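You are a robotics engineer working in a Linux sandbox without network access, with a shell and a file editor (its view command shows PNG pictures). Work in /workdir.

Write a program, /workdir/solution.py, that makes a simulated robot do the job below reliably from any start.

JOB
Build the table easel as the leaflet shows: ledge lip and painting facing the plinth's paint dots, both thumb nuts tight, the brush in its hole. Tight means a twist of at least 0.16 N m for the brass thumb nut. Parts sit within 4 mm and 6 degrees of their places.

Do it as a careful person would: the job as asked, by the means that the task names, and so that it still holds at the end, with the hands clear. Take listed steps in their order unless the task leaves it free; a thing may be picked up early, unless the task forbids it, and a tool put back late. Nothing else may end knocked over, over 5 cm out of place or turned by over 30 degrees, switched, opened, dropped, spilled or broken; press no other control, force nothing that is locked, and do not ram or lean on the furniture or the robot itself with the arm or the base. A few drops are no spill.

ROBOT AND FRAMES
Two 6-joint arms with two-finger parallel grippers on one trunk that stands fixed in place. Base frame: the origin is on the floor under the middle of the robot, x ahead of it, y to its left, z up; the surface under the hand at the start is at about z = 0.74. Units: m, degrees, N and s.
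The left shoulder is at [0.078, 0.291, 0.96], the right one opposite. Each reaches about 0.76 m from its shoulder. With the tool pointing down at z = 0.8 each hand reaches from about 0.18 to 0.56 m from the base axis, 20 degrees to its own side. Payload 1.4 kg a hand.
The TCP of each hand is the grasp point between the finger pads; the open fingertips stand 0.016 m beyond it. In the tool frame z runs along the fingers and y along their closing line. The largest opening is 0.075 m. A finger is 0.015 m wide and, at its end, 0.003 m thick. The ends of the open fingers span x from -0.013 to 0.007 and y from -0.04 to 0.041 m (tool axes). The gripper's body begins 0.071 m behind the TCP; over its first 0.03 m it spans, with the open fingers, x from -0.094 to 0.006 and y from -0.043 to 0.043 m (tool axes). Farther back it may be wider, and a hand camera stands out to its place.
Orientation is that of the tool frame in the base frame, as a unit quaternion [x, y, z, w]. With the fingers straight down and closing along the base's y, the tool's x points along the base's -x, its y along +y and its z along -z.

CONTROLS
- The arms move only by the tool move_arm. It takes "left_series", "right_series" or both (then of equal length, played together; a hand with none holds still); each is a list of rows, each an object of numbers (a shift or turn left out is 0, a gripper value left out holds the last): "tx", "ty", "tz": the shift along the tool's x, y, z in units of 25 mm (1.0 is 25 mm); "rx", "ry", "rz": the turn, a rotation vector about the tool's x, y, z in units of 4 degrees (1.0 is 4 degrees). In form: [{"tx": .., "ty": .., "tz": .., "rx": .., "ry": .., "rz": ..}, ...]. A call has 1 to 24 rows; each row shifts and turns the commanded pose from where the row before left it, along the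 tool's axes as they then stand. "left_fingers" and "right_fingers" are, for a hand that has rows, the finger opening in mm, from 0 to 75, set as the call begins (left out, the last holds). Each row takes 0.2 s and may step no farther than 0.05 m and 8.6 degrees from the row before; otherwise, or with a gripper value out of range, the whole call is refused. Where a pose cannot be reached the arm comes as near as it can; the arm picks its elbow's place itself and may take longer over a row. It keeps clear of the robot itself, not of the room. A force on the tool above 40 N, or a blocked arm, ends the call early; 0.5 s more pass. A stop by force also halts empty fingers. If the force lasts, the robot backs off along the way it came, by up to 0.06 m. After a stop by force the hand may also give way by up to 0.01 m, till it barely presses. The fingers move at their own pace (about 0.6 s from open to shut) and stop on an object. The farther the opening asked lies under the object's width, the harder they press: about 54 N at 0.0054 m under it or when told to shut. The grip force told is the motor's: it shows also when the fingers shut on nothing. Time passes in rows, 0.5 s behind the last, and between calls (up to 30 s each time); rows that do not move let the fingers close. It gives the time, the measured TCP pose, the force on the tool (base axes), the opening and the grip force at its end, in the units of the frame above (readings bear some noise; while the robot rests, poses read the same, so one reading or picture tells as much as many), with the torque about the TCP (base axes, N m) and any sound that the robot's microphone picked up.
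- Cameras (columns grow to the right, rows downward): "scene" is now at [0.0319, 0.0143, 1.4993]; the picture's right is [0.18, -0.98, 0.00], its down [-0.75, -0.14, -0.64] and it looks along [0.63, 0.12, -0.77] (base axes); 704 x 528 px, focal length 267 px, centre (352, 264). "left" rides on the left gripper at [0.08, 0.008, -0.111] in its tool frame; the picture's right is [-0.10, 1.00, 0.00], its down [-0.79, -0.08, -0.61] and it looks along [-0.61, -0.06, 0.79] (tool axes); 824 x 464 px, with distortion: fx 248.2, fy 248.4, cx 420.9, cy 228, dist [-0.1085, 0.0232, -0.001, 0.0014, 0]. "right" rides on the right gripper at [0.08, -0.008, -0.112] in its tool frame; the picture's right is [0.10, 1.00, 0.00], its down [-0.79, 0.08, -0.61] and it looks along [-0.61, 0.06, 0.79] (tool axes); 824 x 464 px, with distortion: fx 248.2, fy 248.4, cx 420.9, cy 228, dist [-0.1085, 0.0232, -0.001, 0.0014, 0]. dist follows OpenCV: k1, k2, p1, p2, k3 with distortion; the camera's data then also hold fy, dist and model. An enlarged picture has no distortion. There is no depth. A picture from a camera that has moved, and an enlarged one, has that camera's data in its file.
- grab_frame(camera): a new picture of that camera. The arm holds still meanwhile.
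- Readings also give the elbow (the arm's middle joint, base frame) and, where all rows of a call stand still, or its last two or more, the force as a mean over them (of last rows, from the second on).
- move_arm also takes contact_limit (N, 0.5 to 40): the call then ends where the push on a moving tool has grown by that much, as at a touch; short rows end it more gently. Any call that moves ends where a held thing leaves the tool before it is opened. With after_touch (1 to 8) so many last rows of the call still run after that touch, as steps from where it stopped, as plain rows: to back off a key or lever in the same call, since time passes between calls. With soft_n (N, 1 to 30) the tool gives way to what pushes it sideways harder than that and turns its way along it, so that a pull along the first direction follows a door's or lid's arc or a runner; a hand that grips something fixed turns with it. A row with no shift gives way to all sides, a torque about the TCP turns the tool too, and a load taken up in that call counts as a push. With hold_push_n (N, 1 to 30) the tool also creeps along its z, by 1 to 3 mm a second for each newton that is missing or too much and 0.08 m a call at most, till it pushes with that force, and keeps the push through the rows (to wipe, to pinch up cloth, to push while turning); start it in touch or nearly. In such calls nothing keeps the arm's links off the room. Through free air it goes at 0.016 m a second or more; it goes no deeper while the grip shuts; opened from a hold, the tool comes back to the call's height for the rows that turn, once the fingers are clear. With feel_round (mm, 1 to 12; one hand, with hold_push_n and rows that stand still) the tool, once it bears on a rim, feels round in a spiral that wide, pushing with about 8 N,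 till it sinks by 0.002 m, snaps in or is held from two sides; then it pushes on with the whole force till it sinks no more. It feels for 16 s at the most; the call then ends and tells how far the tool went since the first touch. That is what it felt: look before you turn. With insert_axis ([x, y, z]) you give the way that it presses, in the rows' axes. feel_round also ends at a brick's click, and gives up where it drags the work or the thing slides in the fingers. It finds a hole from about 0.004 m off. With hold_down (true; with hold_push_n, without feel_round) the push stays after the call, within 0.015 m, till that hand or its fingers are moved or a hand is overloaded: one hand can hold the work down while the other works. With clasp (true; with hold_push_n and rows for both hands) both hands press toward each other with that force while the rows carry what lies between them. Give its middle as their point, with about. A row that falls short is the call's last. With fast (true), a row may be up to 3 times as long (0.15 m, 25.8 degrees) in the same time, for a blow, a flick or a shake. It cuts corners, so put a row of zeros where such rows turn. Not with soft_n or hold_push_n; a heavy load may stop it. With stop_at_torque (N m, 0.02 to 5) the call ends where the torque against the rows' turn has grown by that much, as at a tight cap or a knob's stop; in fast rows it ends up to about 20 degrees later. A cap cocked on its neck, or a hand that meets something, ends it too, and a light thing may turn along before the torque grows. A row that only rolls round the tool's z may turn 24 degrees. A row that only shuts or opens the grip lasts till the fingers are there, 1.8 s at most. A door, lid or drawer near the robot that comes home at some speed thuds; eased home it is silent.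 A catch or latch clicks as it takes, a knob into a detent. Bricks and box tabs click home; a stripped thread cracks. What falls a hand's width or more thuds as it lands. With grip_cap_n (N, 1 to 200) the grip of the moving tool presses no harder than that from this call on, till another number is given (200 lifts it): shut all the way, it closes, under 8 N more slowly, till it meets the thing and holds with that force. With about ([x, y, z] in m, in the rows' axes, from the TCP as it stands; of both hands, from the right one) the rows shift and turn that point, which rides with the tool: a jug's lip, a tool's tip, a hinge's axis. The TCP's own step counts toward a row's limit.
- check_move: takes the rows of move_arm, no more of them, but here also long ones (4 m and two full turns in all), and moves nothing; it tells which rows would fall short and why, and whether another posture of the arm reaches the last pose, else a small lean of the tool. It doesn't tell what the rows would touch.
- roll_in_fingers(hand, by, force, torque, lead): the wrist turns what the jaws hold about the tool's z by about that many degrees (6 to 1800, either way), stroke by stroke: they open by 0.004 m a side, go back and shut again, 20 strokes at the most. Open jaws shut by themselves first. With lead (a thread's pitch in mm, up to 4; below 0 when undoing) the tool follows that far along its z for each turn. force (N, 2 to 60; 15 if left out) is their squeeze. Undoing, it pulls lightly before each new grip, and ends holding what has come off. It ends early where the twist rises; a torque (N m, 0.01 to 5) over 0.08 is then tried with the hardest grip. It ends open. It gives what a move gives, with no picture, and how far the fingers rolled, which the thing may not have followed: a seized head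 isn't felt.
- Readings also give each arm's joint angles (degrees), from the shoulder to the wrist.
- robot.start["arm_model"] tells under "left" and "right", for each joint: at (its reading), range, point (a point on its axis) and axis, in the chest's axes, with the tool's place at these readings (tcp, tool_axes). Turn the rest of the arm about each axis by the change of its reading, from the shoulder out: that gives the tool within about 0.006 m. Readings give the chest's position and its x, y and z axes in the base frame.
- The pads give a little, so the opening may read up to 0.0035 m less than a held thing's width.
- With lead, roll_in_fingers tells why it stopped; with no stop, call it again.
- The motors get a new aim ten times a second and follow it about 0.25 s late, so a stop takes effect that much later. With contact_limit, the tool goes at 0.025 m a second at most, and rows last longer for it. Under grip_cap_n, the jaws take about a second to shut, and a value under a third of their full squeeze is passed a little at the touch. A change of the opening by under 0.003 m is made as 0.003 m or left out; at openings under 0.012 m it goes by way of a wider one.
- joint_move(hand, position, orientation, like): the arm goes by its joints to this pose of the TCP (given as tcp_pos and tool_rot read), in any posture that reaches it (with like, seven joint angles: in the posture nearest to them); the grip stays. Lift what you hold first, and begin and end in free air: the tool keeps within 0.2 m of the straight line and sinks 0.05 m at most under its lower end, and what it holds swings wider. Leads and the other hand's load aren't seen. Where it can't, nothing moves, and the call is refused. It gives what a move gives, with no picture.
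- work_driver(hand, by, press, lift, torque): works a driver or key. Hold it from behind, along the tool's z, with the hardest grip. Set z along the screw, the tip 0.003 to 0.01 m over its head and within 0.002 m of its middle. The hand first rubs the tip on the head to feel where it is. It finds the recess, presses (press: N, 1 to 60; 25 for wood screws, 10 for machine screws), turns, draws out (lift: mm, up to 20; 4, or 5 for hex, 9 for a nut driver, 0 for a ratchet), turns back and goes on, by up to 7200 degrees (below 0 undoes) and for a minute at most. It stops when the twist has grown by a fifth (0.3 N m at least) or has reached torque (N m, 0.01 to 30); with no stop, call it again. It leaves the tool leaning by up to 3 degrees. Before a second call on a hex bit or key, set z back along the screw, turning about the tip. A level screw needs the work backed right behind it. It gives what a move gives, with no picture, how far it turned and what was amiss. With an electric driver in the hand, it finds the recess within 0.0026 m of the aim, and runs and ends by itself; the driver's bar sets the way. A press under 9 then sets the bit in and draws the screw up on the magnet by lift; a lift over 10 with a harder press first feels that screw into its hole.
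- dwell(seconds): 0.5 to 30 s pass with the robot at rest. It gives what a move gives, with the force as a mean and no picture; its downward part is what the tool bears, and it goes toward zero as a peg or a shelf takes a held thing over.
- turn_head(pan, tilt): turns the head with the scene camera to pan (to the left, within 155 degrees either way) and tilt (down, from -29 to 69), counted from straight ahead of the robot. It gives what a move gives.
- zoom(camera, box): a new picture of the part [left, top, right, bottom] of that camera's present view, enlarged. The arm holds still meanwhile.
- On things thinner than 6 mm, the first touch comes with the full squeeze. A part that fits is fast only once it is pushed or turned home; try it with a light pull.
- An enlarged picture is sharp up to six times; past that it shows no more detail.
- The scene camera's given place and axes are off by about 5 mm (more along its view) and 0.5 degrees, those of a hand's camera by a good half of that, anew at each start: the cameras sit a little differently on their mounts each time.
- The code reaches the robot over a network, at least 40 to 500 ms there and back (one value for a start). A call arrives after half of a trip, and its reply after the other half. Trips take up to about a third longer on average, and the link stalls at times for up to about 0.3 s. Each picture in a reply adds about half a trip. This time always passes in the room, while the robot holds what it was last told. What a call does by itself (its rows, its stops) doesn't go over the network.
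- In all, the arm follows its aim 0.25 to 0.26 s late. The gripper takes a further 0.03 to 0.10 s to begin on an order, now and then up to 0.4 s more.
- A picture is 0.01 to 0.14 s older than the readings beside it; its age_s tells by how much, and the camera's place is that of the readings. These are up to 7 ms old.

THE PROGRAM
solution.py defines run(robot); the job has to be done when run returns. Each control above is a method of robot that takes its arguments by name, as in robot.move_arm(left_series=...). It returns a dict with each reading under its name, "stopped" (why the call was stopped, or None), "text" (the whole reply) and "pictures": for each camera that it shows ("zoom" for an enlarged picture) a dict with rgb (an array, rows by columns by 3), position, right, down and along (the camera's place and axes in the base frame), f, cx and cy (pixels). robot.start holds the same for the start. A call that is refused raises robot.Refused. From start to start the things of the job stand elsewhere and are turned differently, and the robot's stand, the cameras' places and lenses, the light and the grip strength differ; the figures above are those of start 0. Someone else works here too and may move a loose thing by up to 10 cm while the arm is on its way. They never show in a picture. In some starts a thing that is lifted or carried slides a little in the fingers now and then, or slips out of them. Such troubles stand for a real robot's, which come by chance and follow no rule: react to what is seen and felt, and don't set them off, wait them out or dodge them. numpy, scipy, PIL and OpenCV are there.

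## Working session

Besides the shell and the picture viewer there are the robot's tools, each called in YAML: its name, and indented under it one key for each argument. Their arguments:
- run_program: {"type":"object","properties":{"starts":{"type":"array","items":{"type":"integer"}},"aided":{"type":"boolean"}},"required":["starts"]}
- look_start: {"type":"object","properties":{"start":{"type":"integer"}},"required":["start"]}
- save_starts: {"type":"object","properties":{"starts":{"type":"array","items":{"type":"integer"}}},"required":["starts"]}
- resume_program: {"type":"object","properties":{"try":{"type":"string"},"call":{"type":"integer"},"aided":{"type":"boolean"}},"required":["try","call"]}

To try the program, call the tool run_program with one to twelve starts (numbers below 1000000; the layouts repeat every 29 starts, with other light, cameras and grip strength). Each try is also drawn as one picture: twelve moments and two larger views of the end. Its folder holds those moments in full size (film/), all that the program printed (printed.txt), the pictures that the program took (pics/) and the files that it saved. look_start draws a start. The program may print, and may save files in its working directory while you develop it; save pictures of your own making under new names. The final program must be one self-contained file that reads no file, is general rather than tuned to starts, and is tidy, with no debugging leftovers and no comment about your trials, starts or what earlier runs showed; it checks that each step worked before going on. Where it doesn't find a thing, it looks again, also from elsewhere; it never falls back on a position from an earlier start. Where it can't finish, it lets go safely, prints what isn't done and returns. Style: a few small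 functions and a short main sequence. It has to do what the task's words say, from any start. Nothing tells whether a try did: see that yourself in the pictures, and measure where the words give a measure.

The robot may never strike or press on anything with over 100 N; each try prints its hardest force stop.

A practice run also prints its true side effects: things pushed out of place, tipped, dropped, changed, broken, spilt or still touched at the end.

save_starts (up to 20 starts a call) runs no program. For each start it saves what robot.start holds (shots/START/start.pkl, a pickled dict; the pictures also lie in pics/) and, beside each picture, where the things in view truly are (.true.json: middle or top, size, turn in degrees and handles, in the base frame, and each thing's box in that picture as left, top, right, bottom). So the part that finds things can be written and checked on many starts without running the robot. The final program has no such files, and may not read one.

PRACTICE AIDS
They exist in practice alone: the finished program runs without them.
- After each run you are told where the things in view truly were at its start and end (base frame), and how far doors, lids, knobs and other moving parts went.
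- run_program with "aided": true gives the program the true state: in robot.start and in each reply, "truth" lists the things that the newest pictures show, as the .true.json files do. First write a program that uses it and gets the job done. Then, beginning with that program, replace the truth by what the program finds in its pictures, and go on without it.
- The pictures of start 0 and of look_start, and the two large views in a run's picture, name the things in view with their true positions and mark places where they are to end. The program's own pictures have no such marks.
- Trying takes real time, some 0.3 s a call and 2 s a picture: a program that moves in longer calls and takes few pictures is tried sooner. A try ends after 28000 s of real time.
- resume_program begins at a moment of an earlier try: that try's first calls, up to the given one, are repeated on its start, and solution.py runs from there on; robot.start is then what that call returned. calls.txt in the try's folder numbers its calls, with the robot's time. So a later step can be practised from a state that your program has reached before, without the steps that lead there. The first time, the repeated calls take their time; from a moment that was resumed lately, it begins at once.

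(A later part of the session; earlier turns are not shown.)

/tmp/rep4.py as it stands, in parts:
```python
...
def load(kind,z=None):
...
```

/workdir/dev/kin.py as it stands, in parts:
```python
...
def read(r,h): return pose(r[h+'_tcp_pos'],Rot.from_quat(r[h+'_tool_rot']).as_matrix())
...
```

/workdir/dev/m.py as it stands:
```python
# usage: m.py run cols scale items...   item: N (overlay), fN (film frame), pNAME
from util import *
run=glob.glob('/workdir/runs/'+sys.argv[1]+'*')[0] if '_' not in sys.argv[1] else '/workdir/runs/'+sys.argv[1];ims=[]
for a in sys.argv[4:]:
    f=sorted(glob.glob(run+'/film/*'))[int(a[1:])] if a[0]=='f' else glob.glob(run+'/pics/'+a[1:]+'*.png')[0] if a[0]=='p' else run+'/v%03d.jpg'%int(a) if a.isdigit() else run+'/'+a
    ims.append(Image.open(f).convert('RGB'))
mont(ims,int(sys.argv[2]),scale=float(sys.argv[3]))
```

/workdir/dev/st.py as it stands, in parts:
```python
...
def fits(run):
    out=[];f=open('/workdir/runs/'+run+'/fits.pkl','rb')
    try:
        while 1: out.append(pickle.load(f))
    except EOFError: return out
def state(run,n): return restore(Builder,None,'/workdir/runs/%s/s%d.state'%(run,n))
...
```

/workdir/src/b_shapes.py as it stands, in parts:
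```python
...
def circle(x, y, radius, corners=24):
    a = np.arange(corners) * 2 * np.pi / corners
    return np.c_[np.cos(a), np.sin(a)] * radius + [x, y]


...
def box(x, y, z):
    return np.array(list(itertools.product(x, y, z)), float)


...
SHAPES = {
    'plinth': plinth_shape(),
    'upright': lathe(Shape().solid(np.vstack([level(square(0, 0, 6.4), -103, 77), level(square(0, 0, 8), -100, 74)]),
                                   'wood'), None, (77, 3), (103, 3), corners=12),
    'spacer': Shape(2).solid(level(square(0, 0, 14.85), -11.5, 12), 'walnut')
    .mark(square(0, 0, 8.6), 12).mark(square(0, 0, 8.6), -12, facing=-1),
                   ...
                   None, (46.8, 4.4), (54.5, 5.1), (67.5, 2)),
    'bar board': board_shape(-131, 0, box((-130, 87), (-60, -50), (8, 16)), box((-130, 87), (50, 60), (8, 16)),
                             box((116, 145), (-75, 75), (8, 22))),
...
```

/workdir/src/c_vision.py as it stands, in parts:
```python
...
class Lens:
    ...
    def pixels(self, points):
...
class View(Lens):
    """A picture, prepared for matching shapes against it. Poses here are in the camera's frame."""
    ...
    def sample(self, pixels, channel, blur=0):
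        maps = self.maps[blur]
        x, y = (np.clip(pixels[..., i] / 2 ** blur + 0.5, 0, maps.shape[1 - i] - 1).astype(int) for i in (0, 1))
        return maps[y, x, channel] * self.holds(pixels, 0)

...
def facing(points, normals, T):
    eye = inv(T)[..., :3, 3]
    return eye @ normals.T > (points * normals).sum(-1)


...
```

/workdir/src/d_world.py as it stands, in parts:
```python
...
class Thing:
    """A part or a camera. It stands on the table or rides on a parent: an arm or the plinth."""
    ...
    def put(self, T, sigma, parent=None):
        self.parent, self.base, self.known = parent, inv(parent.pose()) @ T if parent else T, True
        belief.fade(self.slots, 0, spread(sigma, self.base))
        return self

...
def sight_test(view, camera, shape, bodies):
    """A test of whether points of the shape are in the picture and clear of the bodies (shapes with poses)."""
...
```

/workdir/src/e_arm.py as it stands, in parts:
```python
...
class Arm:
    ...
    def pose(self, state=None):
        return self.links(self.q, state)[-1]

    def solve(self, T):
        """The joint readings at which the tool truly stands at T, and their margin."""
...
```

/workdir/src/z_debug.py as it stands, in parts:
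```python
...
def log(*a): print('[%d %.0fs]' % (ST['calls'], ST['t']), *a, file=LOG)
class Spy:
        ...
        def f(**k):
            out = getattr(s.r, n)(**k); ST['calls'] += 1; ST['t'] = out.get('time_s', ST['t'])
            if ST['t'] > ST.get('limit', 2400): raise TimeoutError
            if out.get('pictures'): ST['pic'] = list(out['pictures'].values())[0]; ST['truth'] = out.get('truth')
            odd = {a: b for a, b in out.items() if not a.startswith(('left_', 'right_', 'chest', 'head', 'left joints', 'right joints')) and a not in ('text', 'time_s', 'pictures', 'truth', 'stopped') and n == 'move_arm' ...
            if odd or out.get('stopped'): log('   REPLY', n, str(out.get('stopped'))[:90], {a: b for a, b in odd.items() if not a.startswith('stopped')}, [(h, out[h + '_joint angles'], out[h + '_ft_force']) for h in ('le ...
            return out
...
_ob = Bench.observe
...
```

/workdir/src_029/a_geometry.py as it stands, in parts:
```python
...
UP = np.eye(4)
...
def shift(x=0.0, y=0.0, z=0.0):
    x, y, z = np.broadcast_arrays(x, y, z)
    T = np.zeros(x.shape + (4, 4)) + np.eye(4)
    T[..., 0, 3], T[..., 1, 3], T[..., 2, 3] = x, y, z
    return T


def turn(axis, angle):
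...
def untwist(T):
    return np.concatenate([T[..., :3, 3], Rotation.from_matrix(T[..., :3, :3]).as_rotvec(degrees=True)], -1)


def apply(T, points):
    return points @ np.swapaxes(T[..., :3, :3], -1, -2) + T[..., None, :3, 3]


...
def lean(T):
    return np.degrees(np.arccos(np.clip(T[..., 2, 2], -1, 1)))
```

```bash
cd /workdir; sed -n '727,800p' runs/040_start26/log.txt | grep -v "0.00 None" | cut -c1-130; echo ...; sed -n '945,1171p' runs/040_start26/log.txt | grep -v "0.00 None\|0.[0-4]. None" | cut -c1-130 | tail -70
```

```text
[651 1105s] STEP 12 fasten [1] cpu 140
[654 1114s]   search nut scene v264 0.56 [584.0 -393.3 751.5 52.3 -39.5 -87.5]
[655 1114s]   search nut scene v265 0.53 [584.0 -393.3 751.5 52.3 -39.5 -87.5]
[655 1114s]   search nut scene v264 0.23 None
[659 1114s]   search nut scene v266 0.65 [637.6 379.7 773.9 47.2 34.8 70.1]
[660 1114s]   search nut scene v270 0.49 [637.6 379.7 773.9 47.2 34.8 70.1]
[660 1114s]   search nut scene v266 0.83 [539.7 421.6 759.7 9.6 75.0 148.7]
[661 1114s]   search nut scene v271 0.55 [539.7 421.6 759.7 9.6 75.0 148.7]
[661 1114s]   choose nut [719.6 -300.8 748.0] 85.0 inf left tilt 70 skew 0
[661 1114s]   choose nut [719.6 -300.8 748.0] -85.0 inf left tilt 70 skew 0
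[661 1114s]   choose nut [539.7 421.6 759.7] 85.0 1.5 left tilt 56 skew 0
[661 1114s]   choose nut [539.7 421.6 759.7] -85.0 1.0 left tilt 56 skew 0
[661 1114s]   choose nut [539.7 421.6 759.7] -85.0 1.0 left tilt 56 skew 0
[664 1128s]   obs nut left v272 OK 0.56 [11.8 12.3 -24.7 -6.4 2.1 -0.1] -> [545.6 425.7 752.1]
[664 1128s]   search nut left v272 0.00 [545.6 425.7 752.1 10.2 82.0 144.1]
[664 1128s] TROUBLE out of reach of the left arm ['fasten', 'fit', 'pick', 'line', 'joints']
[664 1128s]   choose nut [719.6 -300.8 748.0] 85.0 inf left tilt 70 skew 0
[664 1128s]   choose nut [719.6 -300.8 748.0] -85.0 inf left tilt 70 skew 0
[664 1128s]   choose nut [545.6 425.7 752.1] 85.0 3.6 left tilt 63 skew 0
[664 1128s]   choose nut [545.6 425.7 752.1] -85.0 2.5 left tilt 63 skew 0
[664 1128s]   choose nut [545.6 425.7 752.1] -85.0 2.5 left tilt 63 skew 0
[667 1132s]   obs nut left v273 FAIL 0.38 [0.3 2.2 -0.2 -0.5 -0.1 0.1] -> [545.6 425.7 752.1]
[667 1132s]   search nut left v273 0.00 [545.6 425.7 752.1 10.2 82.0 144.1]
[670 1136s]   search nut scene v275 0.68 [625.6 386.7 773.8 47.7 36.6 68.5]
[671 1136s]   search nut scene v276 0.53 [625.6 386.7 773.8 47.7 36.6 68.5]
[671 1136s]   search nut scene v275 0.47 None
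[675 1136s]   search nut scene v277 0.66 [637.7 380.0 773.9 46.7 35.5 68.5]
[676 1136s]   search nut scene v281 0.54 [637.7 380.0 773.9 46.7 35.5 68.5]
[676 1136s]   search nut scene v277 0.62 [634.8 369.8 773.8 47.4 36.4 68.6]
[677 1136s]   search nut scene v282 0.50 [634.8 369.8 773.8 47.4 36.4 68.6]
[677 1136s]   search nut scene v277 0.73 [532.4 423.7 759.7 9.7 75.5 148.5]
[678 1136s]   search nut scene v283 0.42 [532.4 423.7 759.7 9.7 75.5 148.5]
[679 1153s]   watch left True [434.1 390.8 1120.5]
[681 1156s]   watch left True [449.1 191.3 1054.7]
[683 1160s]   watch left True [321.7 408.4 1142.3]
[685 1163s]   watch left True [407.7 88.2 1043.4]
[687 1167s]   watch left True [472.8 207.2 1115.9]
[688 1167s]   search nut left v288 0.61 [755.6 -44.5 751.6 39.7 43.4 87.9]
[689 1167s]   search nut left v289 0.50 [755.6 -44.5 751.6 39.7 43.4 87.9]
[689 1167s]   search nut left v288 0.63 [782.1 -50.2 751.7 43.7 -42.3 -102.6]
[690 1167s]   search nut left v290 0.47 [782.1 -50.2 751.7 43.7 -42.3 -102.6]
[690 1167s]   search nut left v288 0.52 [757.3 -59.7 751.7 39.0 39.3 83.9]
[691 1167s]   search nut left v291 0.48 [757.3 -59.7 751.7 39.0 39.3 83.9]
[692 1173s]   watch left True [413.1 233.3 1044.9]
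[695 1183s]   watch right True [518.1 -331.9 1085.0]
[697 1188s]   watch right True [156.3 -135.6 1092.5]
[699 1192s]   watch right True [420.9 -330.6 1053.6]
[700 1192s]   search nut right v295 0.52 [580.7 -396.0 746.8 45.0 -8.0 -115.5]
[701 1192s]   search nut right v296 0.51 [580.7 -396.0 746.8 45.0 -8.0 -115.5]
[701 1192s]   search nut right v295 0.42 None
[702 1198s]   watch right True [349.5 -204.3 1066.8]
[703 1198s] TROUBLE the nut was not found ['attempt', 'fasten', 'fit', 'pick', 'locate']
[705 1202s]   search nut scene v298 0.49 None
[709 1202s]   search nut scene v299 0.66 [637.3 378.6 773.9 46.7 35.7 68.5]
[710 1202s]   search nut scene v303 0.51 [637.3 378.6 773.9 46.7 35.7 68.5]
[710 1202s]   search nut scene v299 0.53 [570.9 412.0 759.9 9.3 74.6 148.2]
[711 1202s]   search nut scene v304 0.46 [570.9 412.0 759.9 9.3 74.6 148.2]
[711 1202s]   search nut scene v299 0.47 None
[712 1216s]   watch right True [439.7 -298.9 1126.7]
[713 1216s]   search nut right v305 0.59 [582.1 -393.2 751.4 58.7 -47.2 -91.4]
[714 1216s]   search nut right v306 0.50 [582.1 -393.2 751.4 58.7 -47.2 -91.4]
[715 1221s]   watch right True [341.0 -207.3 1131.6]
[717 1223s]   watch right True [489.4 -146.6 1116.7]
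...
[1067 1918s]   search nut right v449 0.50 [586.9 -402.4 751.7 45.4 -56.7 -92.7]
[1067 1918s]   search nut right v447 0.56 [588.0 -391.5 752.1 -3.2 -112.7 -136.3]
[1068 1918s]   search nut right v450 0.50 [588.0 -391.5 752.1 -3.2 -112.7 -136.3]
[1069 1926s]   watch right True [236.6 -259.1 1116.4]
[1071 1928s]   watch right True [300.3 -216.3 1023.3]
[1072 1928s]   search nut right v452 0.63 [782.8 -38.0 751.8 46.8 -29.4 -56.2]
[1073 1928s]   search nut right v453 0.45 [782.8 -38.0 751.8 46.8 -29.4 -56.2]
[1073 1928s]   search nut right v452 0.65 [752.0 -33.4 746.8 -12.0 28.2 -37.3]
[1074 1928s]   search nut right v454 0.50 [752.0 -33.4 746.8 -12.0 28.2 -37.3]
[1074 1928s]   search nut right v452 0.64 [755.9 -52.9 747.0 -22.9 17.3 -94.6]
[1075 1928s]   search nut right v455 0.50 [755.9 -52.9 747.0 -22.9 17.3 -94.6]
[1076 1935s]   watch right True [226.9 -222.1 1142.9]
[1079 1944s]   watch left True [437.2 286.9 1070.1]
[1080 1944s]   search nut left v457 0.62 [769.3 -64.1 747.5 34.8 37.4 90.9]
[1081 1944s]   search nut left v458 0.35 [769.3 -64.1 747.5 34.8 37.4 90.9]
[1081 1944s]   search nut left v457 0.61 [766.2 -43.9 763.4 55.1 -6.6 -166.5]
[1082 1944s]   search nut left v459 0.52 [766.2 -43.9 763.4 55.1 -6.6 -166.5]
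[1083 1949s]   watch left True [410.1 398.9 962.4]
[1085 1952s]   watch left True [467.2 277.0 1126.3]
[1087 1956s]   watch left True [322.1 422.5 1050.5]
[1089 1960s]   watch left True [362.5 499.9 1071.9]
[1092 1967s]   watch left True [221.2 602.3 1080.8]
[1093 1967s] TROUBLE the nut was not found ['attempt', 'fasten', 'fit', 'next_part', 'locate']
[1100 1974s]   search nut scene v466 0.65 [637.1 378.5 773.9 46.8 35.5 68.8]
[1101 1974s]   search nut scene v470 0.47 [637.1 378.5 773.9 46.8 35.5 68.8]
[1101 1974s]   search nut scene v466 0.63 [554.7 417.9 759.7 9.7 75.8 148.4]
[1102 1974s]   search nut scene v471 0.43 [554.7 417.9 759.7 9.7 75.8 148.4]
[1103 1987s]   watch left True [378.1 168.8 1085.6]
[1104 1987s]   search nut left v472 0.62 [783.3 -58.6 747.5 2.4 -2.4 168.4]
[1105 1987s]   search nut left v473 0.46 [783.3 -58.6 747.5 2.4 -2.4 168.4]
[1105 1987s]   search nut left v472 0.60 [751.0 -45.6 751.6 33.4 35.9 89.2]
[1106 1987s]   search nut left v474 0.49 [751.0 -45.6 751.6 33.4 35.9 89.2]
[1106 1987s]   search nut left v472 0.59 [752.8 -75.6 751.7 33.3 35.8 89.0]
[1107 1987s]   search nut left v475 0.46 [752.8 -75.6 751.7 33.3 35.8 89.0]
[1109 2000s]   watch right True [388.4 -287.2 1078.6]
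[1110 2000s]   search nut right v476 0.59 [781.4 -33.8 747.5 2.2 13.0 103.5]
[1111 2000s]   search nut right v477 0.48 [781.4 -33.8 747.5 2.2 13.0 103.5]
[1111 2000s]   search nut right v476 0.56 [751.3 -43.6 751.7 31.5 33.9 90.2]
[1112 2000s]   search nut right v478 0.50 [751.3 -43.6 751.7 31.5 33.9 90.2]
[1112 2000s]   search nut right v476 0.64 [745.7 -54.9 773.4 -0.8 24.5 -22.0]
[1113 2000s]   search nut right v479 0.54 [745.7 -54.9 773.4 -0.8 24.5 -22.0]
[1115 2013s]   watch left True [433.2 359.5 1046.7]
[1118 2020s]   watch right True [389.1 -261.4 1102.6]
[1119 2020s]   search nut right v481 0.63 [582.6 -394.6 751.4 53.6 -55.0 -82.5]
[1120 2020s]   search nut right v482 0.50 [582.6 -394.6 751.4 53.6 -55.0 -82.5]
[1120 2020s]   search nut right v481 0.61 [586.4 -401.7 751.9 -16.1 63.9 137.1]
[1121 2020s]   search nut right v483 0.48 [586.4 -401.7 751.9 -16.1 63.9 137.1]
[1123 2032s]   watch left True [299.9 227.2 1116.0]
[1126 2041s]   watch right True [302.2 -306.3 1115.6]
[1129 2049s]   watch left True [254.8 298.7 1146.9]
[1132 2057s]   watch right True [194.6 -374.1 1058.7]
[1135 2062s]   watch left True [335.2 413.2 1019.9]
[1137 2067s]   watch left True [238.3 388.2 1129.8]
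[1138 2067s] TROUBLE the nut was not found ['attempt', 'fasten', 'fit', 'next_part', 'locate']
[1140 2071s]   search nut scene v490 0.57 [586.7 -395.5 747.3 -15.8 -50.1 57.1]
[1141 2071s]   search nut scene v491 0.51 [586.7 -395.5 747.3 -15.8 -50.1 57.1]
[1145 2071s]   search nut scene v492 0.77 [578.4 404.5 767.7 9.6 73.1 149.3]
[1146 2071s]   search nut scene v496 0.57 [578.4 404.5 767.7 9.6 73.1 149.3]
[1146 2071s]   search nut scene v492 0.66 [636.9 378.9 774.2 48.1 34.5 71.7]
[1147 2071s]   search nut scene v497 0.50 [636.9 378.9 774.2 48.1 34.5 71.7]
[1147 2071s]   search nut scene v492 0.51 [529.5 423.0 759.7 9.5 75.6 148.4]
[1148 2071s]   search nut scene v498 0.77 [500.6 430.5 759.7 9.7 74.3 148.9]
[1148 2071s]   choose nut [500.6 430.5 759.7] 85.0 0.9 left tilt 49 skew 0
[1151 2087s]   obs nut left v499 OK 0.54 [-56.3 20.2 -1.1 -4.2 1.1 -0.5] -> [444.8 450.2 757.7]
[1151 2087s]   search nut left v499 0.00 [444.8 450.2 757.7 10.8 75.7 148.2]
[1153 2090s]   obs nut left v500 OK 0.75 [-1.1 0.3 1.3 -6.9 3.3 1.8] -> [443.8 450.6 756.6]
[1159 2103s]   settle 5 [0.0 0.5 3.9] [0.2 0.1 -0.1] droop [6.3 2.0 -5.9 0.5 0.1 -0.5]
[1161 2105s] TROUBLE the nut was not gripped ['attempt', 'fasten', 'fit', 'pick']
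[1161 2105s] TROUBLE the nut was not gripped ['<module>', 'run', 'main', 'run', 'attempt']
[1161 2105s] STEP 14 recover [] cpu 323
```

```bash
cd /workdir/dev; ls ../runs/040_start26/ | head -8; ls ../runs/040_start26/pics | sed -n '17,20p;294,297p'; python3 - <<'EOF'
import cv2,glob,numpy as np
P=sorted(glob.glob('/workdir/runs/040_start26/pics/*.png'))
print(len(P),P[:3],P[-1])
EOF
python3 m.py 040_start26 3 0.6 18 265 296 306 482 271 498 500 273
```

```text
calls.txt
film
film.png
fits.pkl
log.txt
moves.pkl
pics
printed.txt
009_zoom.json
009_zoom.png
010_scene.json
010_scene.png
1164_zoom.png
1165_zoom.json
1165_zoom.png
1166_zoom.json
503 ['/workdir/runs/040_start26/pics/000_left.png', '/workdir/runs/040_start26/pics/000_right.png', '/workdir/runs/040_start26/pics/000_scene.png'] /workdir/runs/040_start26/pics/999_zoom.png
```

View /tmp/m.png

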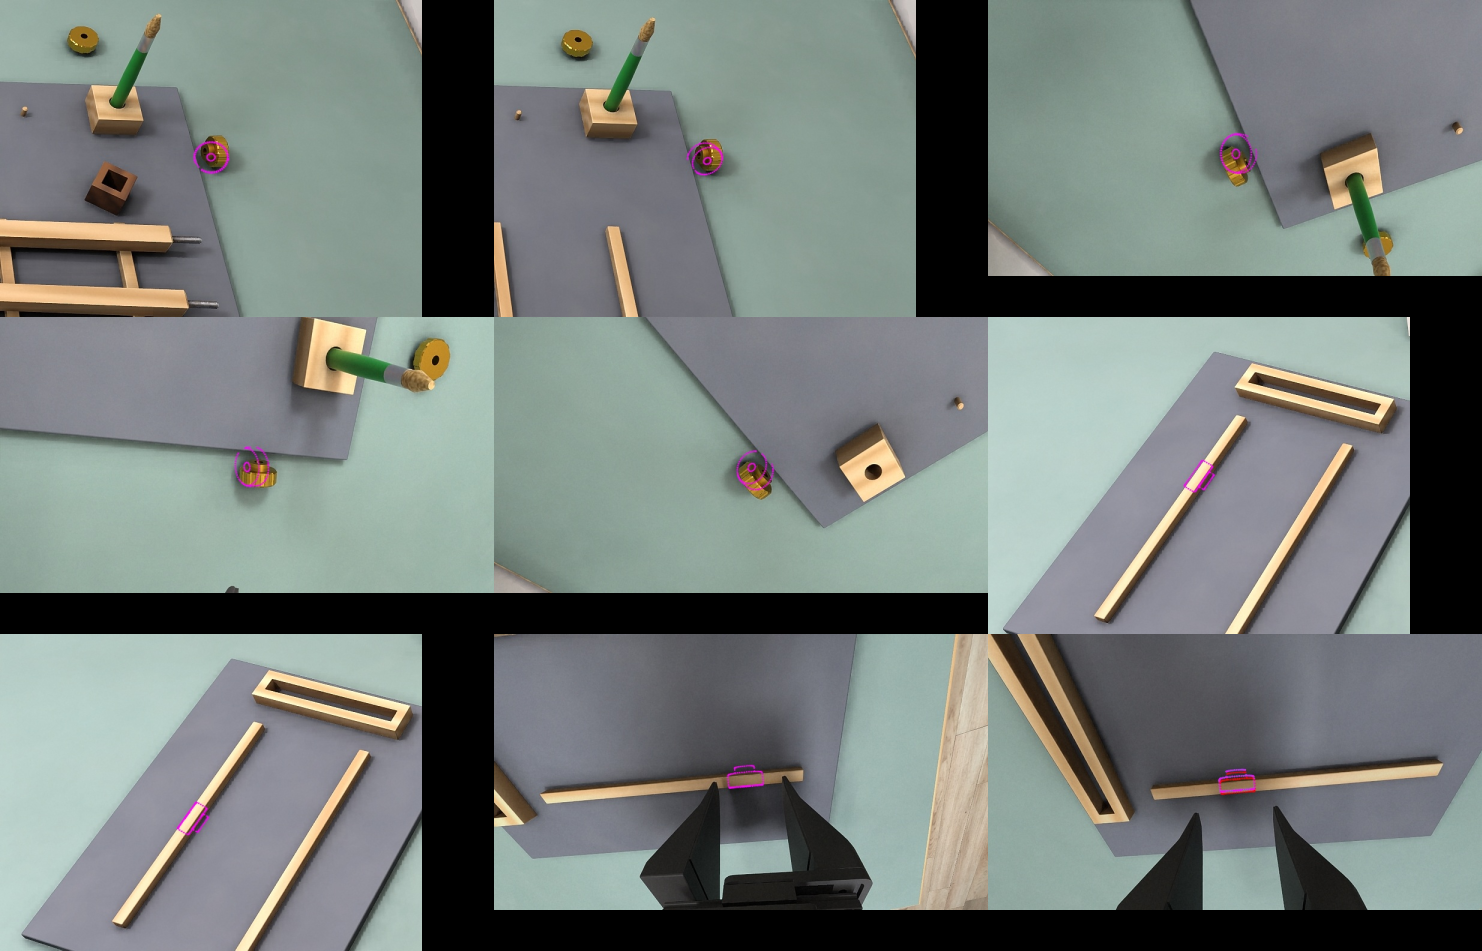

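```bash
cd /workdir/dev; cat st.py br2.py p1.py | cut -c1-220; ls ../runs | sed 's/_start.*//' | uniq -c | tail -15; du -sh ../runs; df -h /workdir | tail -1
```

```text
# helpers: load src + restore a state offline
import sys,os,glob,pickle
sys.path.insert(0,'/workdir/dev')
os.chdir('/tmp')
exec(''.join(open(f).read() for f in sorted(glob.glob('/workdir/src/*.py'))))
def moves(run):
    out=[];f=open('/workdir/runs/'+run+'/moves.pkl','rb')
    try:
        while 1: out.append(pickle.load(f))
    except EOFError: return out
def fits(run):
    out=[];f=open('/workdir/runs/'+run+'/fits.pkl','rb')
    try:
        while 1: out.append(pickle.load(f))
    except EOFError: return out
def state(run,n): return restore(Builder,None,'/workdir/runs/%s/s%d.state'%(run,n))
def name(shape): return next((k for k,v in SHAPES.items() if v is shape),'link%d'%LINKS.index(shape) if shape in LINKS else 'hand')
from st import *
import st
from PIL import Image
TR={69:(475,-165),70:(520,-279),72:(525,-315),73:(575,-315),74:(575,-315),75:(475,-365),77:(475,-315),88:(575,-365),89:(537,-278),100:(625,-315)}
for s,(x,y) in TR.items():
    run='039_start%d'%s;b=state(run,14);br=b.parts[1]
    F=[f for f in fits(run) if f[1]=='brush' and f[2]!='scene' and not f[6]][:2 if s!=100 else 9]
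    ps=sorted(glob.glob('/workdir/runs/%s/pics/*.png'%run),key=lambda f:int(f.split('/')[-1].split('_')[0]));ps=[p for p in ps if not p.split('/')[-1].startswith('000')]
    line=''
    for no,_,cam,o,pic,q,_,C,T in F:
        arm=b.arms[cam=='right'];arm.q=q;arm.opening=32
        v=View({**pic,'rgb':np.array(Image.open(ps[no-1]).convert('RGB'))},arm.camera)
        sc=st._se(br,[v],np.array([x,y,815]),80,b.screens(br),0.3)
        line+=' | %.2f %s'%(sc,br.pose()[:3,3]-[x,y,815.5])
    print(s,line)
from off import *
class R: pass
def layout(s):
    S=pickle.load(open(f'../shots/{s}/start.pkl','rb'));ts=[]
    for f in glob.glob(f'../shots/{s}/pics/*.true.json'):
        d=json.load(open(f));ts+=d if isinstance(d,list) else d['things']
    tr=[]
    for t in truth(ts):
        if not any(t[0]==u[0] and norm(t[1][:3,3]-u[1][:3,3])<3 for u in tr): tr.append(t)
    W=[[k,T] for k,T,t in tr]
    g=lambda k:[T for a,T in W if a==k]
    if not g('plinth'): W.append(['plinth',shift(425,95,766)])
    for w in W:
        if w[0]=='upright': w[1]=shift(*w[1][:3,3])@turn('z',yaw(g('upright board')[0]) if g('upright board') else 0)@turn('x',90)
    P=g('plinth')[0]
    W+=[['room',shift(P[0,3],P[1,3],740)],['deck',np.eye(4)]]
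    if not g('leaflet'): W.append(['leaflet',shift(P[0,3]+310,P[1,3],740)])
    return S,W
STEPS=[('upright',shift(25,85,80),40),('upright',shift(25,-85,80),40),('spacer',shift(25,85,12),190),('spacer',shift(25,-85,12),190),('ledge',shift(25,0,32),166),('canvas',shift(25,0,84),20),('clamp bar',shift(25,0,136),
SYM={'upright':range(0,360,90),'spacer':range(0,360,90),'clamp bar':(0,180),'rail':(0,180),'nut':range(0,360,30),'brush':range(0,360,30)}
if __name__=='__main__':
  X=float(sys.argv[1])
  for s in map(int,sys.argv[2:]):
    S,W=layout(s);belief.__init__();r=R();r.start=S;arms=[Arm(r,h) for h in('left','right')]
    pl=[w for w in W if w[0]=='plinth'][0];line='%d (%d %d)'%(s,*pl[1][:2,3]);pl[1]=shift(min(X,pl[1][0,3]),pl[1][1,3],766);t0=time.time()
    loose=[w for w in W if w[0] in GRASPS]
    for k,G,above in STEPS:
        c=[w for w in loose if w[0]==k]
        if not c: line+=' | %s -'%k[:3];W.append([k,pl[1]@G]);continue
        w=max(c,key=lambda w:w[1][1,3]-w[1][0,3]*.3);loose=[v for v in loose if v is not w]
        fixed=[(SHAPES[a],T) for a,T in W if T is not w[1]];best=(np.inf,);pk=pc=''
        for a in arms:
            c1=pick_costs(a,k,w[1],fixed)
            if np.isfinite(c1).any(): pk+=a.name[0]
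            for y in SYM.get(k,[0]):
                c2,low=place_costs(a,k,pl[1]@G@turn('z',y),above,fixed,np.isfinite(c1))
                i=np.argmin(c1+c2)
                if (c1+c2)[i]<best[0]: best=((c1+c2)[i],a.name[0],low[i],GRASPS[k].taken[i])
        if np.isfinite(best[0]): line+=' | %s %s%.1f'%(k[:3],best[1],best[0])+(' h%.0f'%best[2] if best[2] else '')
        else:
            for a in arms:
                if any(np.isfinite(place_costs(a,k,pl[1]@G@turn('z',y),above,fixed)[0]).any() for y in list(SYM.get(k,[0]))[:1]): pc+=a.name[0]
            line+=' | %s X(%s>%s)'%(k[:3],pk,pc)
        w[1]=pl[1]@G
    print(line,'%.0fs'%(time.time()-t0),flush=True)
      1 023
      1 024
      1 025
      1 026
      1 027
      1 028
     12 029
      1 030
      1 031
      2 032
     12 033
     12 037
     12 038
     12 039
     12 040
12G	../runs
/dev/vda        252G   14G   68G  17% /
```

```bash
cd /workdir/dev; cat > ds.py <<'EOF'
from st import *
import st
from PIL import Image
def pics(run):
    ps=sorted(glob.glob('/workdir/runs/%s/pics/*.png'%run),key=lambda f:int(f.split('/')[-1].split('_')[0]))
    return [p for p in ps if not p.split('/')[-1].startswith('000')]
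def view(run,no,pic,cam=None): return View({**pic,'rgb':np.array(Image.open(pics(run)[no-1]).convert('RGB'))},cam)
EOF
cat > n1.py <<'EOF'
from ds import *
R=[]
for run in sorted(os.listdir('/workdir/runs')):
    if run[:3] not in('039','040'): continue
    done=set()
    for no,kind,cam,o,pic,q,held,C,T in fits(run):
        if kind not in('spacer','nut') or held or o[0]<0.5 or no in done or T[2,3]>775: continue
        done.add(no);v=view(run,no,pic);S=o[1];sh=SHAPES[kind]
        if kind=='nut':
            ins=sight_test(v,Thing('x').put(UP,np.zeros(6)),sh,[])
            sp=sh.spots[(sh.spot_colours==3)];sp=sp[facing(sp[:,0],sp[:,1],S)&ins(S,sp[:,0])]
            px=v.pixels(apply(S,sp[:,0]));x,y=np.clip(px+.5,0,v.size-1).astype(int).T
            r,g,b=np.log(cv2.GaussianBlur(v.im.astype(np.float32),(0,0),.7)[y,x].T+6)
            R.append((run,no,cam,o[0],T[:3,3],np.percentile(g-b,[20,50,80]),v.sample(px,5).mean(),np.mean(r>np.log(251))))
for r in R: print(r[0],r[1],r[2],'%.2f'%r[3],r[4],' '.join('%.2f'%x for x in r[5]),'map %.2f glare %.2f'%r[6:])
EOF
export OMP_NUM_THREADS=1 OPENBLAS_NUM_THREADS=1; python3 n1.py | sort -k10,10n | awk '{print}' > /tmp/n1.txt; wc -l /tmp/n1.txt; python3 - <<'EOF'
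L=[l for l in open('/tmp/n1.txt')]
L.sort(key=lambda l:float(l.split(']')[1].split()[1]))
print(''.join(L[:26]));print(''.join(L[-3:]))
EOF
```

```text
115 /tmp/n1.txt
040_start26 499 left 0.54 [444.8 450.2 757.7] -0.07 0.11 0.21 map 0.00 glare 0.00
040_start26 272 left 0.56 [545.6 425.7 752.1] 0.09 0.19 0.32 map 0.03 glare 0.00
040_start20 228 right 0.68 [516.5 -82.9 759.4] -0.00 0.23 1.12 map 0.62 glare 0.43
040_start105 222 right 0.56 [570.9 -217.1 749.6] 0.10 0.24 0.39 map 0.11 glare 0.00
039_start72 230 right 0.76 [563.5 -285.3 757.7] 0.05 0.25 0.78 map 0.22 glare 0.00
040_start26 500 left 0.75 [443.8 450.6 756.6] 0.16 0.29 0.32 map 0.00 glare 0.00
040_start22 191 right 0.64 [558.9 -224.6 750.1] 0.18 0.33 0.51 map 0.19 glare 0.00
039_start94 229 right 0.76 [670.9 -283.2 753.5] 0.24 0.35 0.51 map 0.14 glare 0.00
040_start105 223 right 0.64 [570.8 -217.1 749.7] 0.19 0.36 0.65 map 0.30 glare 0.00
040_start22 192 right 0.70 [559.1 -224.0 750.2] 0.21 0.40 0.67 map 0.46 glare 0.44
040_start23 183 right 0.72 [708.5 -286.7 749.8] 0.36 0.41 1.03 map 0.32 glare 0.00
039_start94 235 right 0.84 [673.6 -283.2 749.9] 0.25 0.51 0.63 map 0.35 glare 0.00
040_start20 248 right 0.78 [574.2 -161.5 749.8] 0.37 0.54 0.99 map 0.47 glare 0.00
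039_start94 203 right 0.82 [505.0 -67.1 750.3] 0.39 0.57 0.76 map 0.58 glare 0.43
039_start75 214 right 0.65 [571.8 -316.5 750.2] 0.39 0.57 0.98 map 0.56 glare 0.31
039_start75 213 right 0.69 [571.9 -316.8 749.9] 0.36 0.58 0.85 map 0.56 glare 0.42
039_start89 220 right 0.80 [703.7 -219.7 748.9] 0.54 0.58 1.03 map 0.51 glare 0.00
040_start26 337 right 0.75 [718.0 -304.0 748.5] 0.40 0.59 1.06 map 0.42 glare 0.00
040_start23 162 right 0.80 [658.7 -221.8 749.4] 0.51 0.60 1.05 map 0.54 glare 0.00
040_start24 196 right 0.78 [576.6 -358.0 749.5] 0.57 0.61 1.03 map 0.63 glare 0.00
039_start72 213 left 0.78 [241.9 38.9 747.7] 0.32 0.62 1.05 map 0.55 glare 0.00
040_start20 247 right 0.87 [574.2 -161.2 749.8] 0.49 0.62 1.05 map 0.63 glare 0.00
039_start72 214 left 0.80 [242.0 39.1 747.7] 0.30 0.64 1.03 map 0.59 glare 0.00
040_start23 182 right 0.81 [708.4 -286.6 749.9] 0.58 0.64 1.04 map 0.64 glare 0.00
039_start70 198 right 0.55 [612.7 -205.1 749.0] 0.26 0.65 0.90 map 0.68 glare 0.29
040_start24 172 right 0.71 [564.9 -181.1 749.3] 0.48 0.65 0.95 map 0.72 glare 0.28

040_start22 177 left 0.75 [218.4 -140.2 760.1] 0.68 1.09 1.16 map 0.87 glare 0.00
040_start25 209 right 0.71 [642.1 -175.8 748.5] 0.73 1.11 1.16 map 0.85 glare 0.00
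040_start104 198 right 0.77 [232.9 -300.1 759.5] 0.88 1.14 1.25 map 0.92 glare 0.00
```

```bash
cd /workdir/dev; python3 - <<'EOF'
import cv2,numpy as np
L=[('040_start20',228),('040_start105',222),('039_start72',230),('040_start22',191),('039_start94',229),('040_start23',183),('040_start22',192),('040_start26',500)]
ims=[cv2.resize(cv2.imread('/workdir/runs/%s/v%03d.jpg'%l),(412,232)) for l in L]
cv2.imwrite('/tmp/m.png',np.vstack([np.hstack(ims[:4]),np.hstack(ims[4:])]))
EOF
grep scene /tmp/n1.txt | head
```

```text
(no output)
```

View /tmp/m.png

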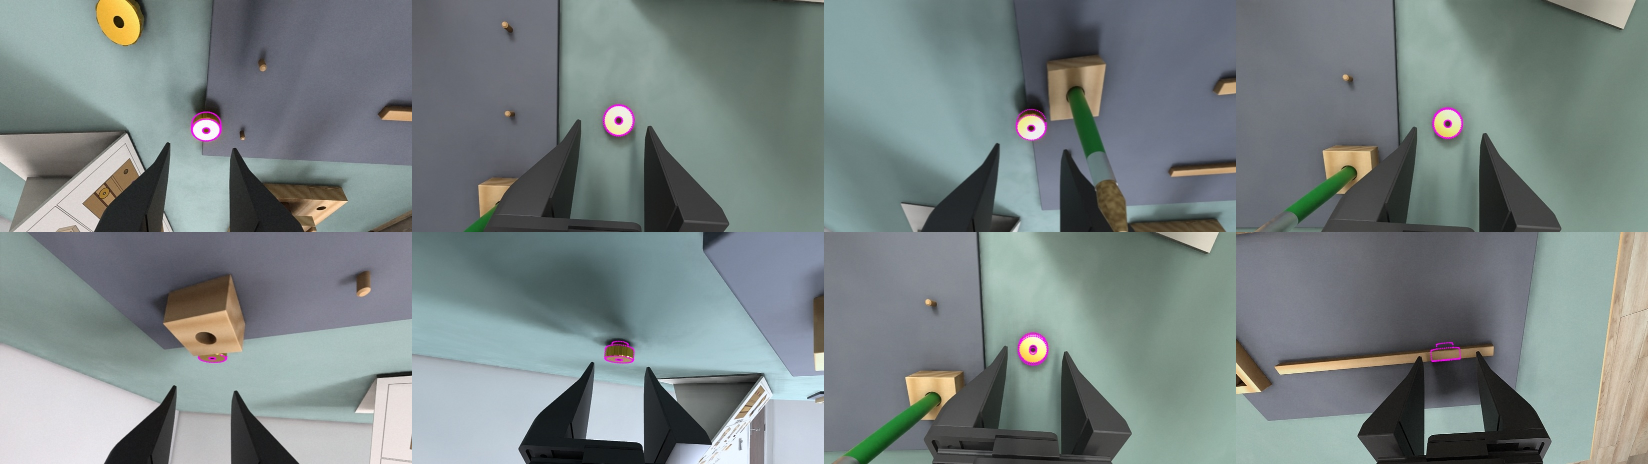

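```bash
cd /workdir/dev; cat > n2.py <<'EOF'
from ds import *
R=[]
sh=SHAPES['spacer']
patch=box([15],np.linspace(-10,10,6),np.linspace(-7.5,7.5,5))
def rough(v,S):
    out=[]
    for a in range(0,360,90):
        P=apply(S@turn('z',a),patch);n=(S@turn('z',a))[:3,0];c=-n@P.mean(0)/norm(P.mean(0))
        if c>0.45:
            x,y=np.clip(v.pixels(P)+.5,0,v.size-1).astype(int).T;L=np.log(v.lab[y,x,0]+25);out.append((L.std(),c))
    return max(out,default=(0,0))
for run in sorted(os.listdir('/workdir/runs')):
    if run[:3] not in('039','040'): continue
    done=set()
    for no,kind,cam,o,pic,q,held,C,T in fits(run):
        if kind!='spacer' or held or o[0]<0.6 or no in done or T[2,3]>770: continue
        done.add(no);v=view(run,no,pic);S=o[1]
        eye=inv(S)[:3,3];up=np.linalg.solve(T[:3,:3],[0,0,1])
        riv=[rough(v,S@turn(ax,90)) for ax in 'xy']
        R.append((run,no,cam,o[0],lean(T),rough(v,S),riv))
R.sort(key=lambda r:-r[5][0])
f=lambda r:print(r[0],r[1],r[2],'%.2f lean %d'%r[3:5],'own %.2f (%.2f)'%r[5],'rivals',' '.join('%.2f (%.2f)'%x for x in r[6]))
for r in R[:14]: f(r)
print(len(R),np.percentile([r[5][0] for r in R],[50,75,90])*100)
R.sort(key=lambda r:min(r[6])[0])
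for r in R[:14]: f(r)
print(np.percentile([min(r[6])[0] for r in R],[10,25,50,75,90])*100)
EOF
export OMP_NUM_THREADS=1 OPENBLAS_NUM_THREADS=1; python3 n2.py
```

```text
040_start26 81 left 0.73 lean 89 own 0.57 (0.99) rivals 0.00 (0.00) 0.53 (0.99)
040_start26 82 left 0.73 lean 89 own 0.56 (1.00) rivals 0.00 (0.00) 0.49 (1.00)
040_start20 74 left 0.74 lean 102 own 0.56 (1.00) rivals 0.00 (0.00) 0.44 (1.00)
040_start20 73 left 0.73 lean 102 own 0.53 (1.00) rivals 0.00 (0.00) 0.49 (1.00)
039_start70 87 right 0.79 lean 0 own 0.30 (0.93) rivals 0.17 (0.93) 0.00 (0.00)
039_start72 118 right 0.74 lean 0 own 0.28 (0.96) rivals 0.17 (0.96) 0.00 (0.00)
039_start89 92 right 0.97 lean 0 own 0.27 (0.92) rivals 0.00 (0.00) 0.15 (0.92)
039_start89 93 right 0.91 lean 0 own 0.26 (0.96) rivals 0.00 (0.00) 0.13 (0.96)
039_start72 117 right 0.83 lean 0 own 0.21 (0.93) rivals 0.23 (0.93) 0.00 (0.00)
040_start23 82 left 0.85 lean 0 own 0.15 (0.96) rivals 0.33 (0.96) 0.00 (0.00)
039_start70 88 right 0.66 lean 0 own 0.15 (0.94) rivals 0.26 (0.94) 0.00 (0.00)
039_start94 94 right 0.91 lean 0 own 0.14 (0.91) rivals 0.16 (0.91) 0.00 (0.00)
040_start23 81 left 0.89 lean 0 own 0.14 (0.92) rivals 0.12 (0.92) 0.00 (0.00)
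039_start100 93 left 0.94 lean 0 own 0.14 (0.91) rivals 0.00 (0.00) 0.16 (0.91)
115 [0.0 9.5 14.4]
040_start26 81 left 0.73 lean 89 own 0.57 (0.99) rivals 0.00 (0.00) 0.53 (0.99)
040_start26 82 left 0.73 lean 89 own 0.56 (1.00) rivals 0.00 (0.00) 0.49 (1.00)
040_start20 74 left 0.74 lean 102 own 0.56 (1.00) rivals 0.00 (0.00) 0.44 (1.00)
040_start20 73 left 0.73 lean 102 own 0.53 (1.00) rivals 0.00 (0.00) 0.49 (1.00)
039_start70 87 right 0.79 lean 0 own 0.30 (0.93) rivals 0.17 (0.93) 0.00 (0.00)
039_start72 118 right 0.74 lean 0 own 0.28 (0.96) rivals 0.17 (0.96) 0.00 (0.00)
039_start89 92 right 0.97 lean 0 own 0.27 (0.92) rivals 0.00 (0.00) 0.15 (0.92)
039_start89 93 right 0.91 lean 0 own 0.26 (0.96) rivals 0.00 (0.00) 0.13 (0.96)
039_start72 117 right 0.83 lean 0 own 0.21 (0.93) rivals 0.23 (0.93) 0.00 (0.00)
040_start23 82 left 0.85 lean 0 own 0.15 (0.96) rivals 0.33 (0.96) 0.00 (0.00)
039_start70 88 right 0.66 lean 0 own 0.15 (0.94) rivals 0.26 (0.94) 0.00 (0.00)
039_start94 94 right 0.91 lean 0 own 0.14 (0.91) rivals 0.16 (0.91) 0.00 (0.00)
040_start23 81 left 0.89 lean 0 own 0.14 (0.92) rivals 0.12 (0.92) 0.00 (0.00)
039_start100 93 left 0.94 lean 0 own 0.14 (0.91) rivals 0.00 (0.00) 0.16 (0.91)
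[0.0 0.0 25.0 50.8 57.0]
```

```bash
cd /workdir/dev; cat > n3.py <<'EOF'
from ds import *
import json,re
for run in sorted(os.listdir('/workdir/runs')):
    if run[:3] not in('040','038'): continue
    L=open('/workdir/runs/'+run+'/log.txt').read()
    m=re.findall(r'choose canvas (.*) (\S+) (\S+) (\w+) tilt (\d+) skew (\S+)',L)
    m=[x for x in m if x[2]!='inf']
    if not m or m[0][5]=='0' or not os.path.exists('/workdir/runs/'+run+'/s12.state'): continue
    b=state(run,12);B=next(t for t in b.things if t.kind=='bar board');before=B.pose()
    f=sorted(glob.glob('/workdir/runs/'+run+'/film/*'));
    im=np.array(Image.open([x for x in f if 'scene' in x or 1][-1]).convert('RGB')) if 0 else None
    pic=next(json.load(open(p[:-3]+'json')) for p in pics(run) if 'scene' in p)
    S=pickle.load(open('/workdir/shots/0/start.pkl','rb'))
    F=[x for x in f if x.endswith('png')]
    F.sort(key=lambda p:int(re.findall(r'\d+',p.split('/')[-1])[0]) if re.findall(r'\d+',p.split('/')[-1]) else -1)
    im=np.array(Image.open(F[-1]).convert('RGB'))
    if im.shape[1]!=704: print(run,[x.split('/')[-1] for x in F],im.shape);break
    L=b.lenses['scene'];v=View(dict(rgb=im,f=L.focal[0],cx=L.centre[0],cy=L.centre[1]),b.head)
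    sk=float(m[0][5]);B.put(before@turn('z',.8*sk),[8,8,0,0,0,6])
    sc=st._ob(b,B,v,0.45,8);d=inv(before)@B.pose()
    print(run,m[0],'%.2f'%sc,untwist(d)[[0,1,5]],'middle moved %.0f'%norm((d@shift(-131)-shift(-131))[:3,3]))
EOF
export OMP_NUM_THREADS=1 OPENBLAS_NUM_THREADS=1; ls ../runs/040_start26/film; python3 n3.py
```

```text
00_0s.png
01_47s.png
02_104s.png
03_205s.png
04_324s.png
05_497s.png
06_732s.png
07_903s.png
08_1114s.png
09_1449s.png
10_1783s.png
11_2112s.png
038_start58 ['00_0s.png', '01_47s.png', '02_99s.png', '03_147s.png', '04_235s.png', '05_368s.png', '06_582s.png', '07_762s.png', '08_941s.png', '09_1100s.png', '10_1360s.png', '11_1666s.png'] (400, 640, 3)
```

```bash
cd /workdir/dev; sed -i "s|    if im.shape\[1\]!=704: .*|    im=cv2.resize(im[:,53:586],(704,528),interpolation=cv2.INTER_CUBIC)|" n3.py; sed -i "s/not in('040','038')/not in('040','038','039')/" n3.py; export OMP_NUM_THREADS=1 OPENBLAS_NUM_THREADS=1; python3 n3.py
```

```text
038_start58 ('[570.7 439.8 797.8]', '0.0', '3.0', 'left', '10', '-8') 0.81 [-1.1 -1.5 -1.2] middle moved 2
038_start59 ('[576.4 299.8 797.9]', '0.0', '3.7', 'left', '40', '16') 0.81 [-1.5 -0.9 13.1] middle moved 31
038_start61 ('[588.0 295.2 797.9]', '0.0', '3.4', 'left', '40', '16') 0.77 [-5.6 5.7 4.5] middle moved 7
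038_start63 ('[578.5 291.7 797.8]', '0.0', '3.6', 'left', '40', '16') 0.80 [-2.0 8.5 13.5] middle moved 22
038_start65 ('[636.0 378.8 797.7]', 'None', '3.3', 'left', '60', '-16') 0.83 [-0.6 -0.5 -13.3] middle moved 30
038_start66 ('[580.0 261.1 798.0]', '0.0', '4.4', 'left', '10', '-8') 0.67 [-2.8 1.6 -0.4] middle moved 4
038_start71 ('[624.8 334.6 797.9]', 'None', '3.3', 'left', '40', '-16') 0.80 [1.7 3.2 -12.9] middle moved 33
039_start100 ('[624.6 335.9 797.9]', 'None', '3.1', 'left', '40', '-16') 0.66 [-2.7 3.2 -12.1] middle moved 31
039_start73 ('[580.8 328.6 797.9]', '0.0', '2.7', 'left', '10', '-8') 0.70 [-7.4 2.6 -0.4] middle moved 8
039_start88 ('[576.9 304.0 798.0]', '0.0', '3.7', 'left', '40', '16') 0.77 [-1.0 2.3 0.8] middle moved 1
039_start94 ('[635.1 376.6 797.7]', 'None', '3.3', 'left', '60', '-16') 0.94 [-4.4 -0.5 -14.9] middle moved 33
040_start129 ('[629.5 333.7 797.8]', 'None', '3.3', 'left', '60', '-14') 0.73 [-5.9 2.6 -10.8] middle moved 27
040_start21 ('[580.7 273.4 797.9]', '0.0', '2.7', 'left', '30', '14') 0.82 [-0.5 6.5 1.3] middle moved 4
040_start25 ('[578.4 409.8 797.8]', '0.0', '3.5', 'left', '10', '-7') 0.82 [-3.4 4.0 -0.3] middle moved 6
040_start26 ('[635.8 348.5 797.8]', 'None', '4.0', 'left', '60', '-20') 0.00 [0.0 0.0 -16.0] middle moved 36
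040_start28 ('[575.0 296.2 797.8]', '0.0', '2.7', 'left', '30', '14') 0.74 [-1.5 -3.3 -1.0] middle moved 2
```

```bash
cd /workdir/dev; cat > n4.py <<'EOF'
from ds import *
run='040_start26'
b=state(run,12);B=next(t for t in b.things if t.kind=='bar board');before=B.pose()
im=np.array(Image.open('/workdir/runs/'+run+'/film/08_1114s.png').convert('RGB'));im=cv2.resize(im[:,53:586],(704,528),interpolation=cv2.INTER_CUBIC)
L=b.lenses['scene'];v=View(dict(rgb=im,f=L.focal[0],cx=L.centre[0],cy=L.centre[1]),b.head)
for sk in (-10,-16,-22):
    B.put(before@turn('z',sk),[12,12,0,0,0,8])
    sc=st._ob(b,B,v,0.35,12);d=inv(before)@B.pose()
    print('%.2f'%sc,untwist(d)[[0,1,5]],'middle moved %.0f'%norm((d@shift(-131)-shift(-131))[:3,3]))
for P,c in((before,(255,0,0)),(B.pose(),(255,0,255))):
    for x,y in v.pixels(apply(inv(b.head.pose())@P,B.shape.edges[:,0])): cv2.circle(v.im,(int(x*16),int(y*16)),8,c,-1,cv2.LINE_AA,4)
cv2.imwrite('/tmp/m.png',cv2.resize(v.im[180:380,120:400,::-1],None,fx=3,fy=3))
EOF
export OMP_NUM_THREADS=1 OPENBLAS_NUM_THREADS=1; python3 n4.py; sed -n '606,622p' ../runs/040_start26/log.txt | cut -c1-140
```

```text
0.80 [-0.4 0.2 -13.9] middle moved 32
0.00 [0.0 0.0 -16.0] middle moved 36
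0.00 [0.0 0.0 -22.0] middle moved 50
[565 985s] STEP 10 fit ['clamp bar'] cpu 127
[565 985s]   choose clamp bar [488.4 348.4 764.2] 0.0 0.1 left tilt 5 skew 0
[569 997s]   obs clamp bar left v222 FAIL 0.22 [-3.5 4.3 2.6 -0.2 0.0 -0.3] -> [488.4 348.4 764.2]
[569 997s]   search clamp bar left v222 0.86 [497.9 384.0 764.2 1.1 -0.7 165.6]
[569 997s]   choose clamp bar [497.9 384.0 764.2] 0.0 0.2 left tilt 5 skew 0
[572 1002s]   obs clamp bar left v223 OK 0.84 [-0.3 -0.3 -0.3 0.1 -0.5 -0.0] -> [497.6 383.7 764.1]
[574 1004s]   obs clamp bar left v224 OK 0.76 [0.9 -0.9 -0.9 0.1 -0.4 -0.2] -> [498.1 383.2 763.7]
[575 1006s]   settle 0 [0.3 0.2 -0.2] [0.0 -0.1 -0.1] droop [2.7 0.3 1.0 0.0 0.0 0.0]
[578 1009s]   obs clamp bar left v225 OK 0.66 [-0.2 -0.6 -0.2 -1.9 0.5 -0.4] -> [496.2 381.6 795.0]
[578 1009s] PICKED clamp bar left w 31.3 [-0.0 0.4 7.8]
[578 1009s] PICKED clamp bar left w 31.3 [-0.0 0.4 7.8]
[579 1009s]   obs plinth scene v226 OK 0.97 [-0.0 -0.2 -0.0 0.0 -0.3 0.0] -> [297.4 61.6 766.0]
[581 1016s]   obs clamp bar left v227 OK 0.84 [0.1 -0.0 0.8 -0.5 -0.9 0.1] -> [317.2 73.3 972.8]
[582 1019s]   watch right True [117.4 -175.6 1162.7]
[585 1019s]   obs upright left v228 FAIL 0.00 [0.0 -0.0 -0.0 0.0 -0.0 0.0] -> [276.9 147.8 849.0]
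[585 1019s]   obs upright right v229 OK 0.89 [0.1 1.9 1.2 -0.5 0.4 -0.0] -> [277.1 148.6 849.1]
[585 1019s]   obs upright scene v230 OK 0.78 [-0.1 -0.6 -0.1 0.3 -0.2 0.2] -> [276.9 148.0 849.1]
```

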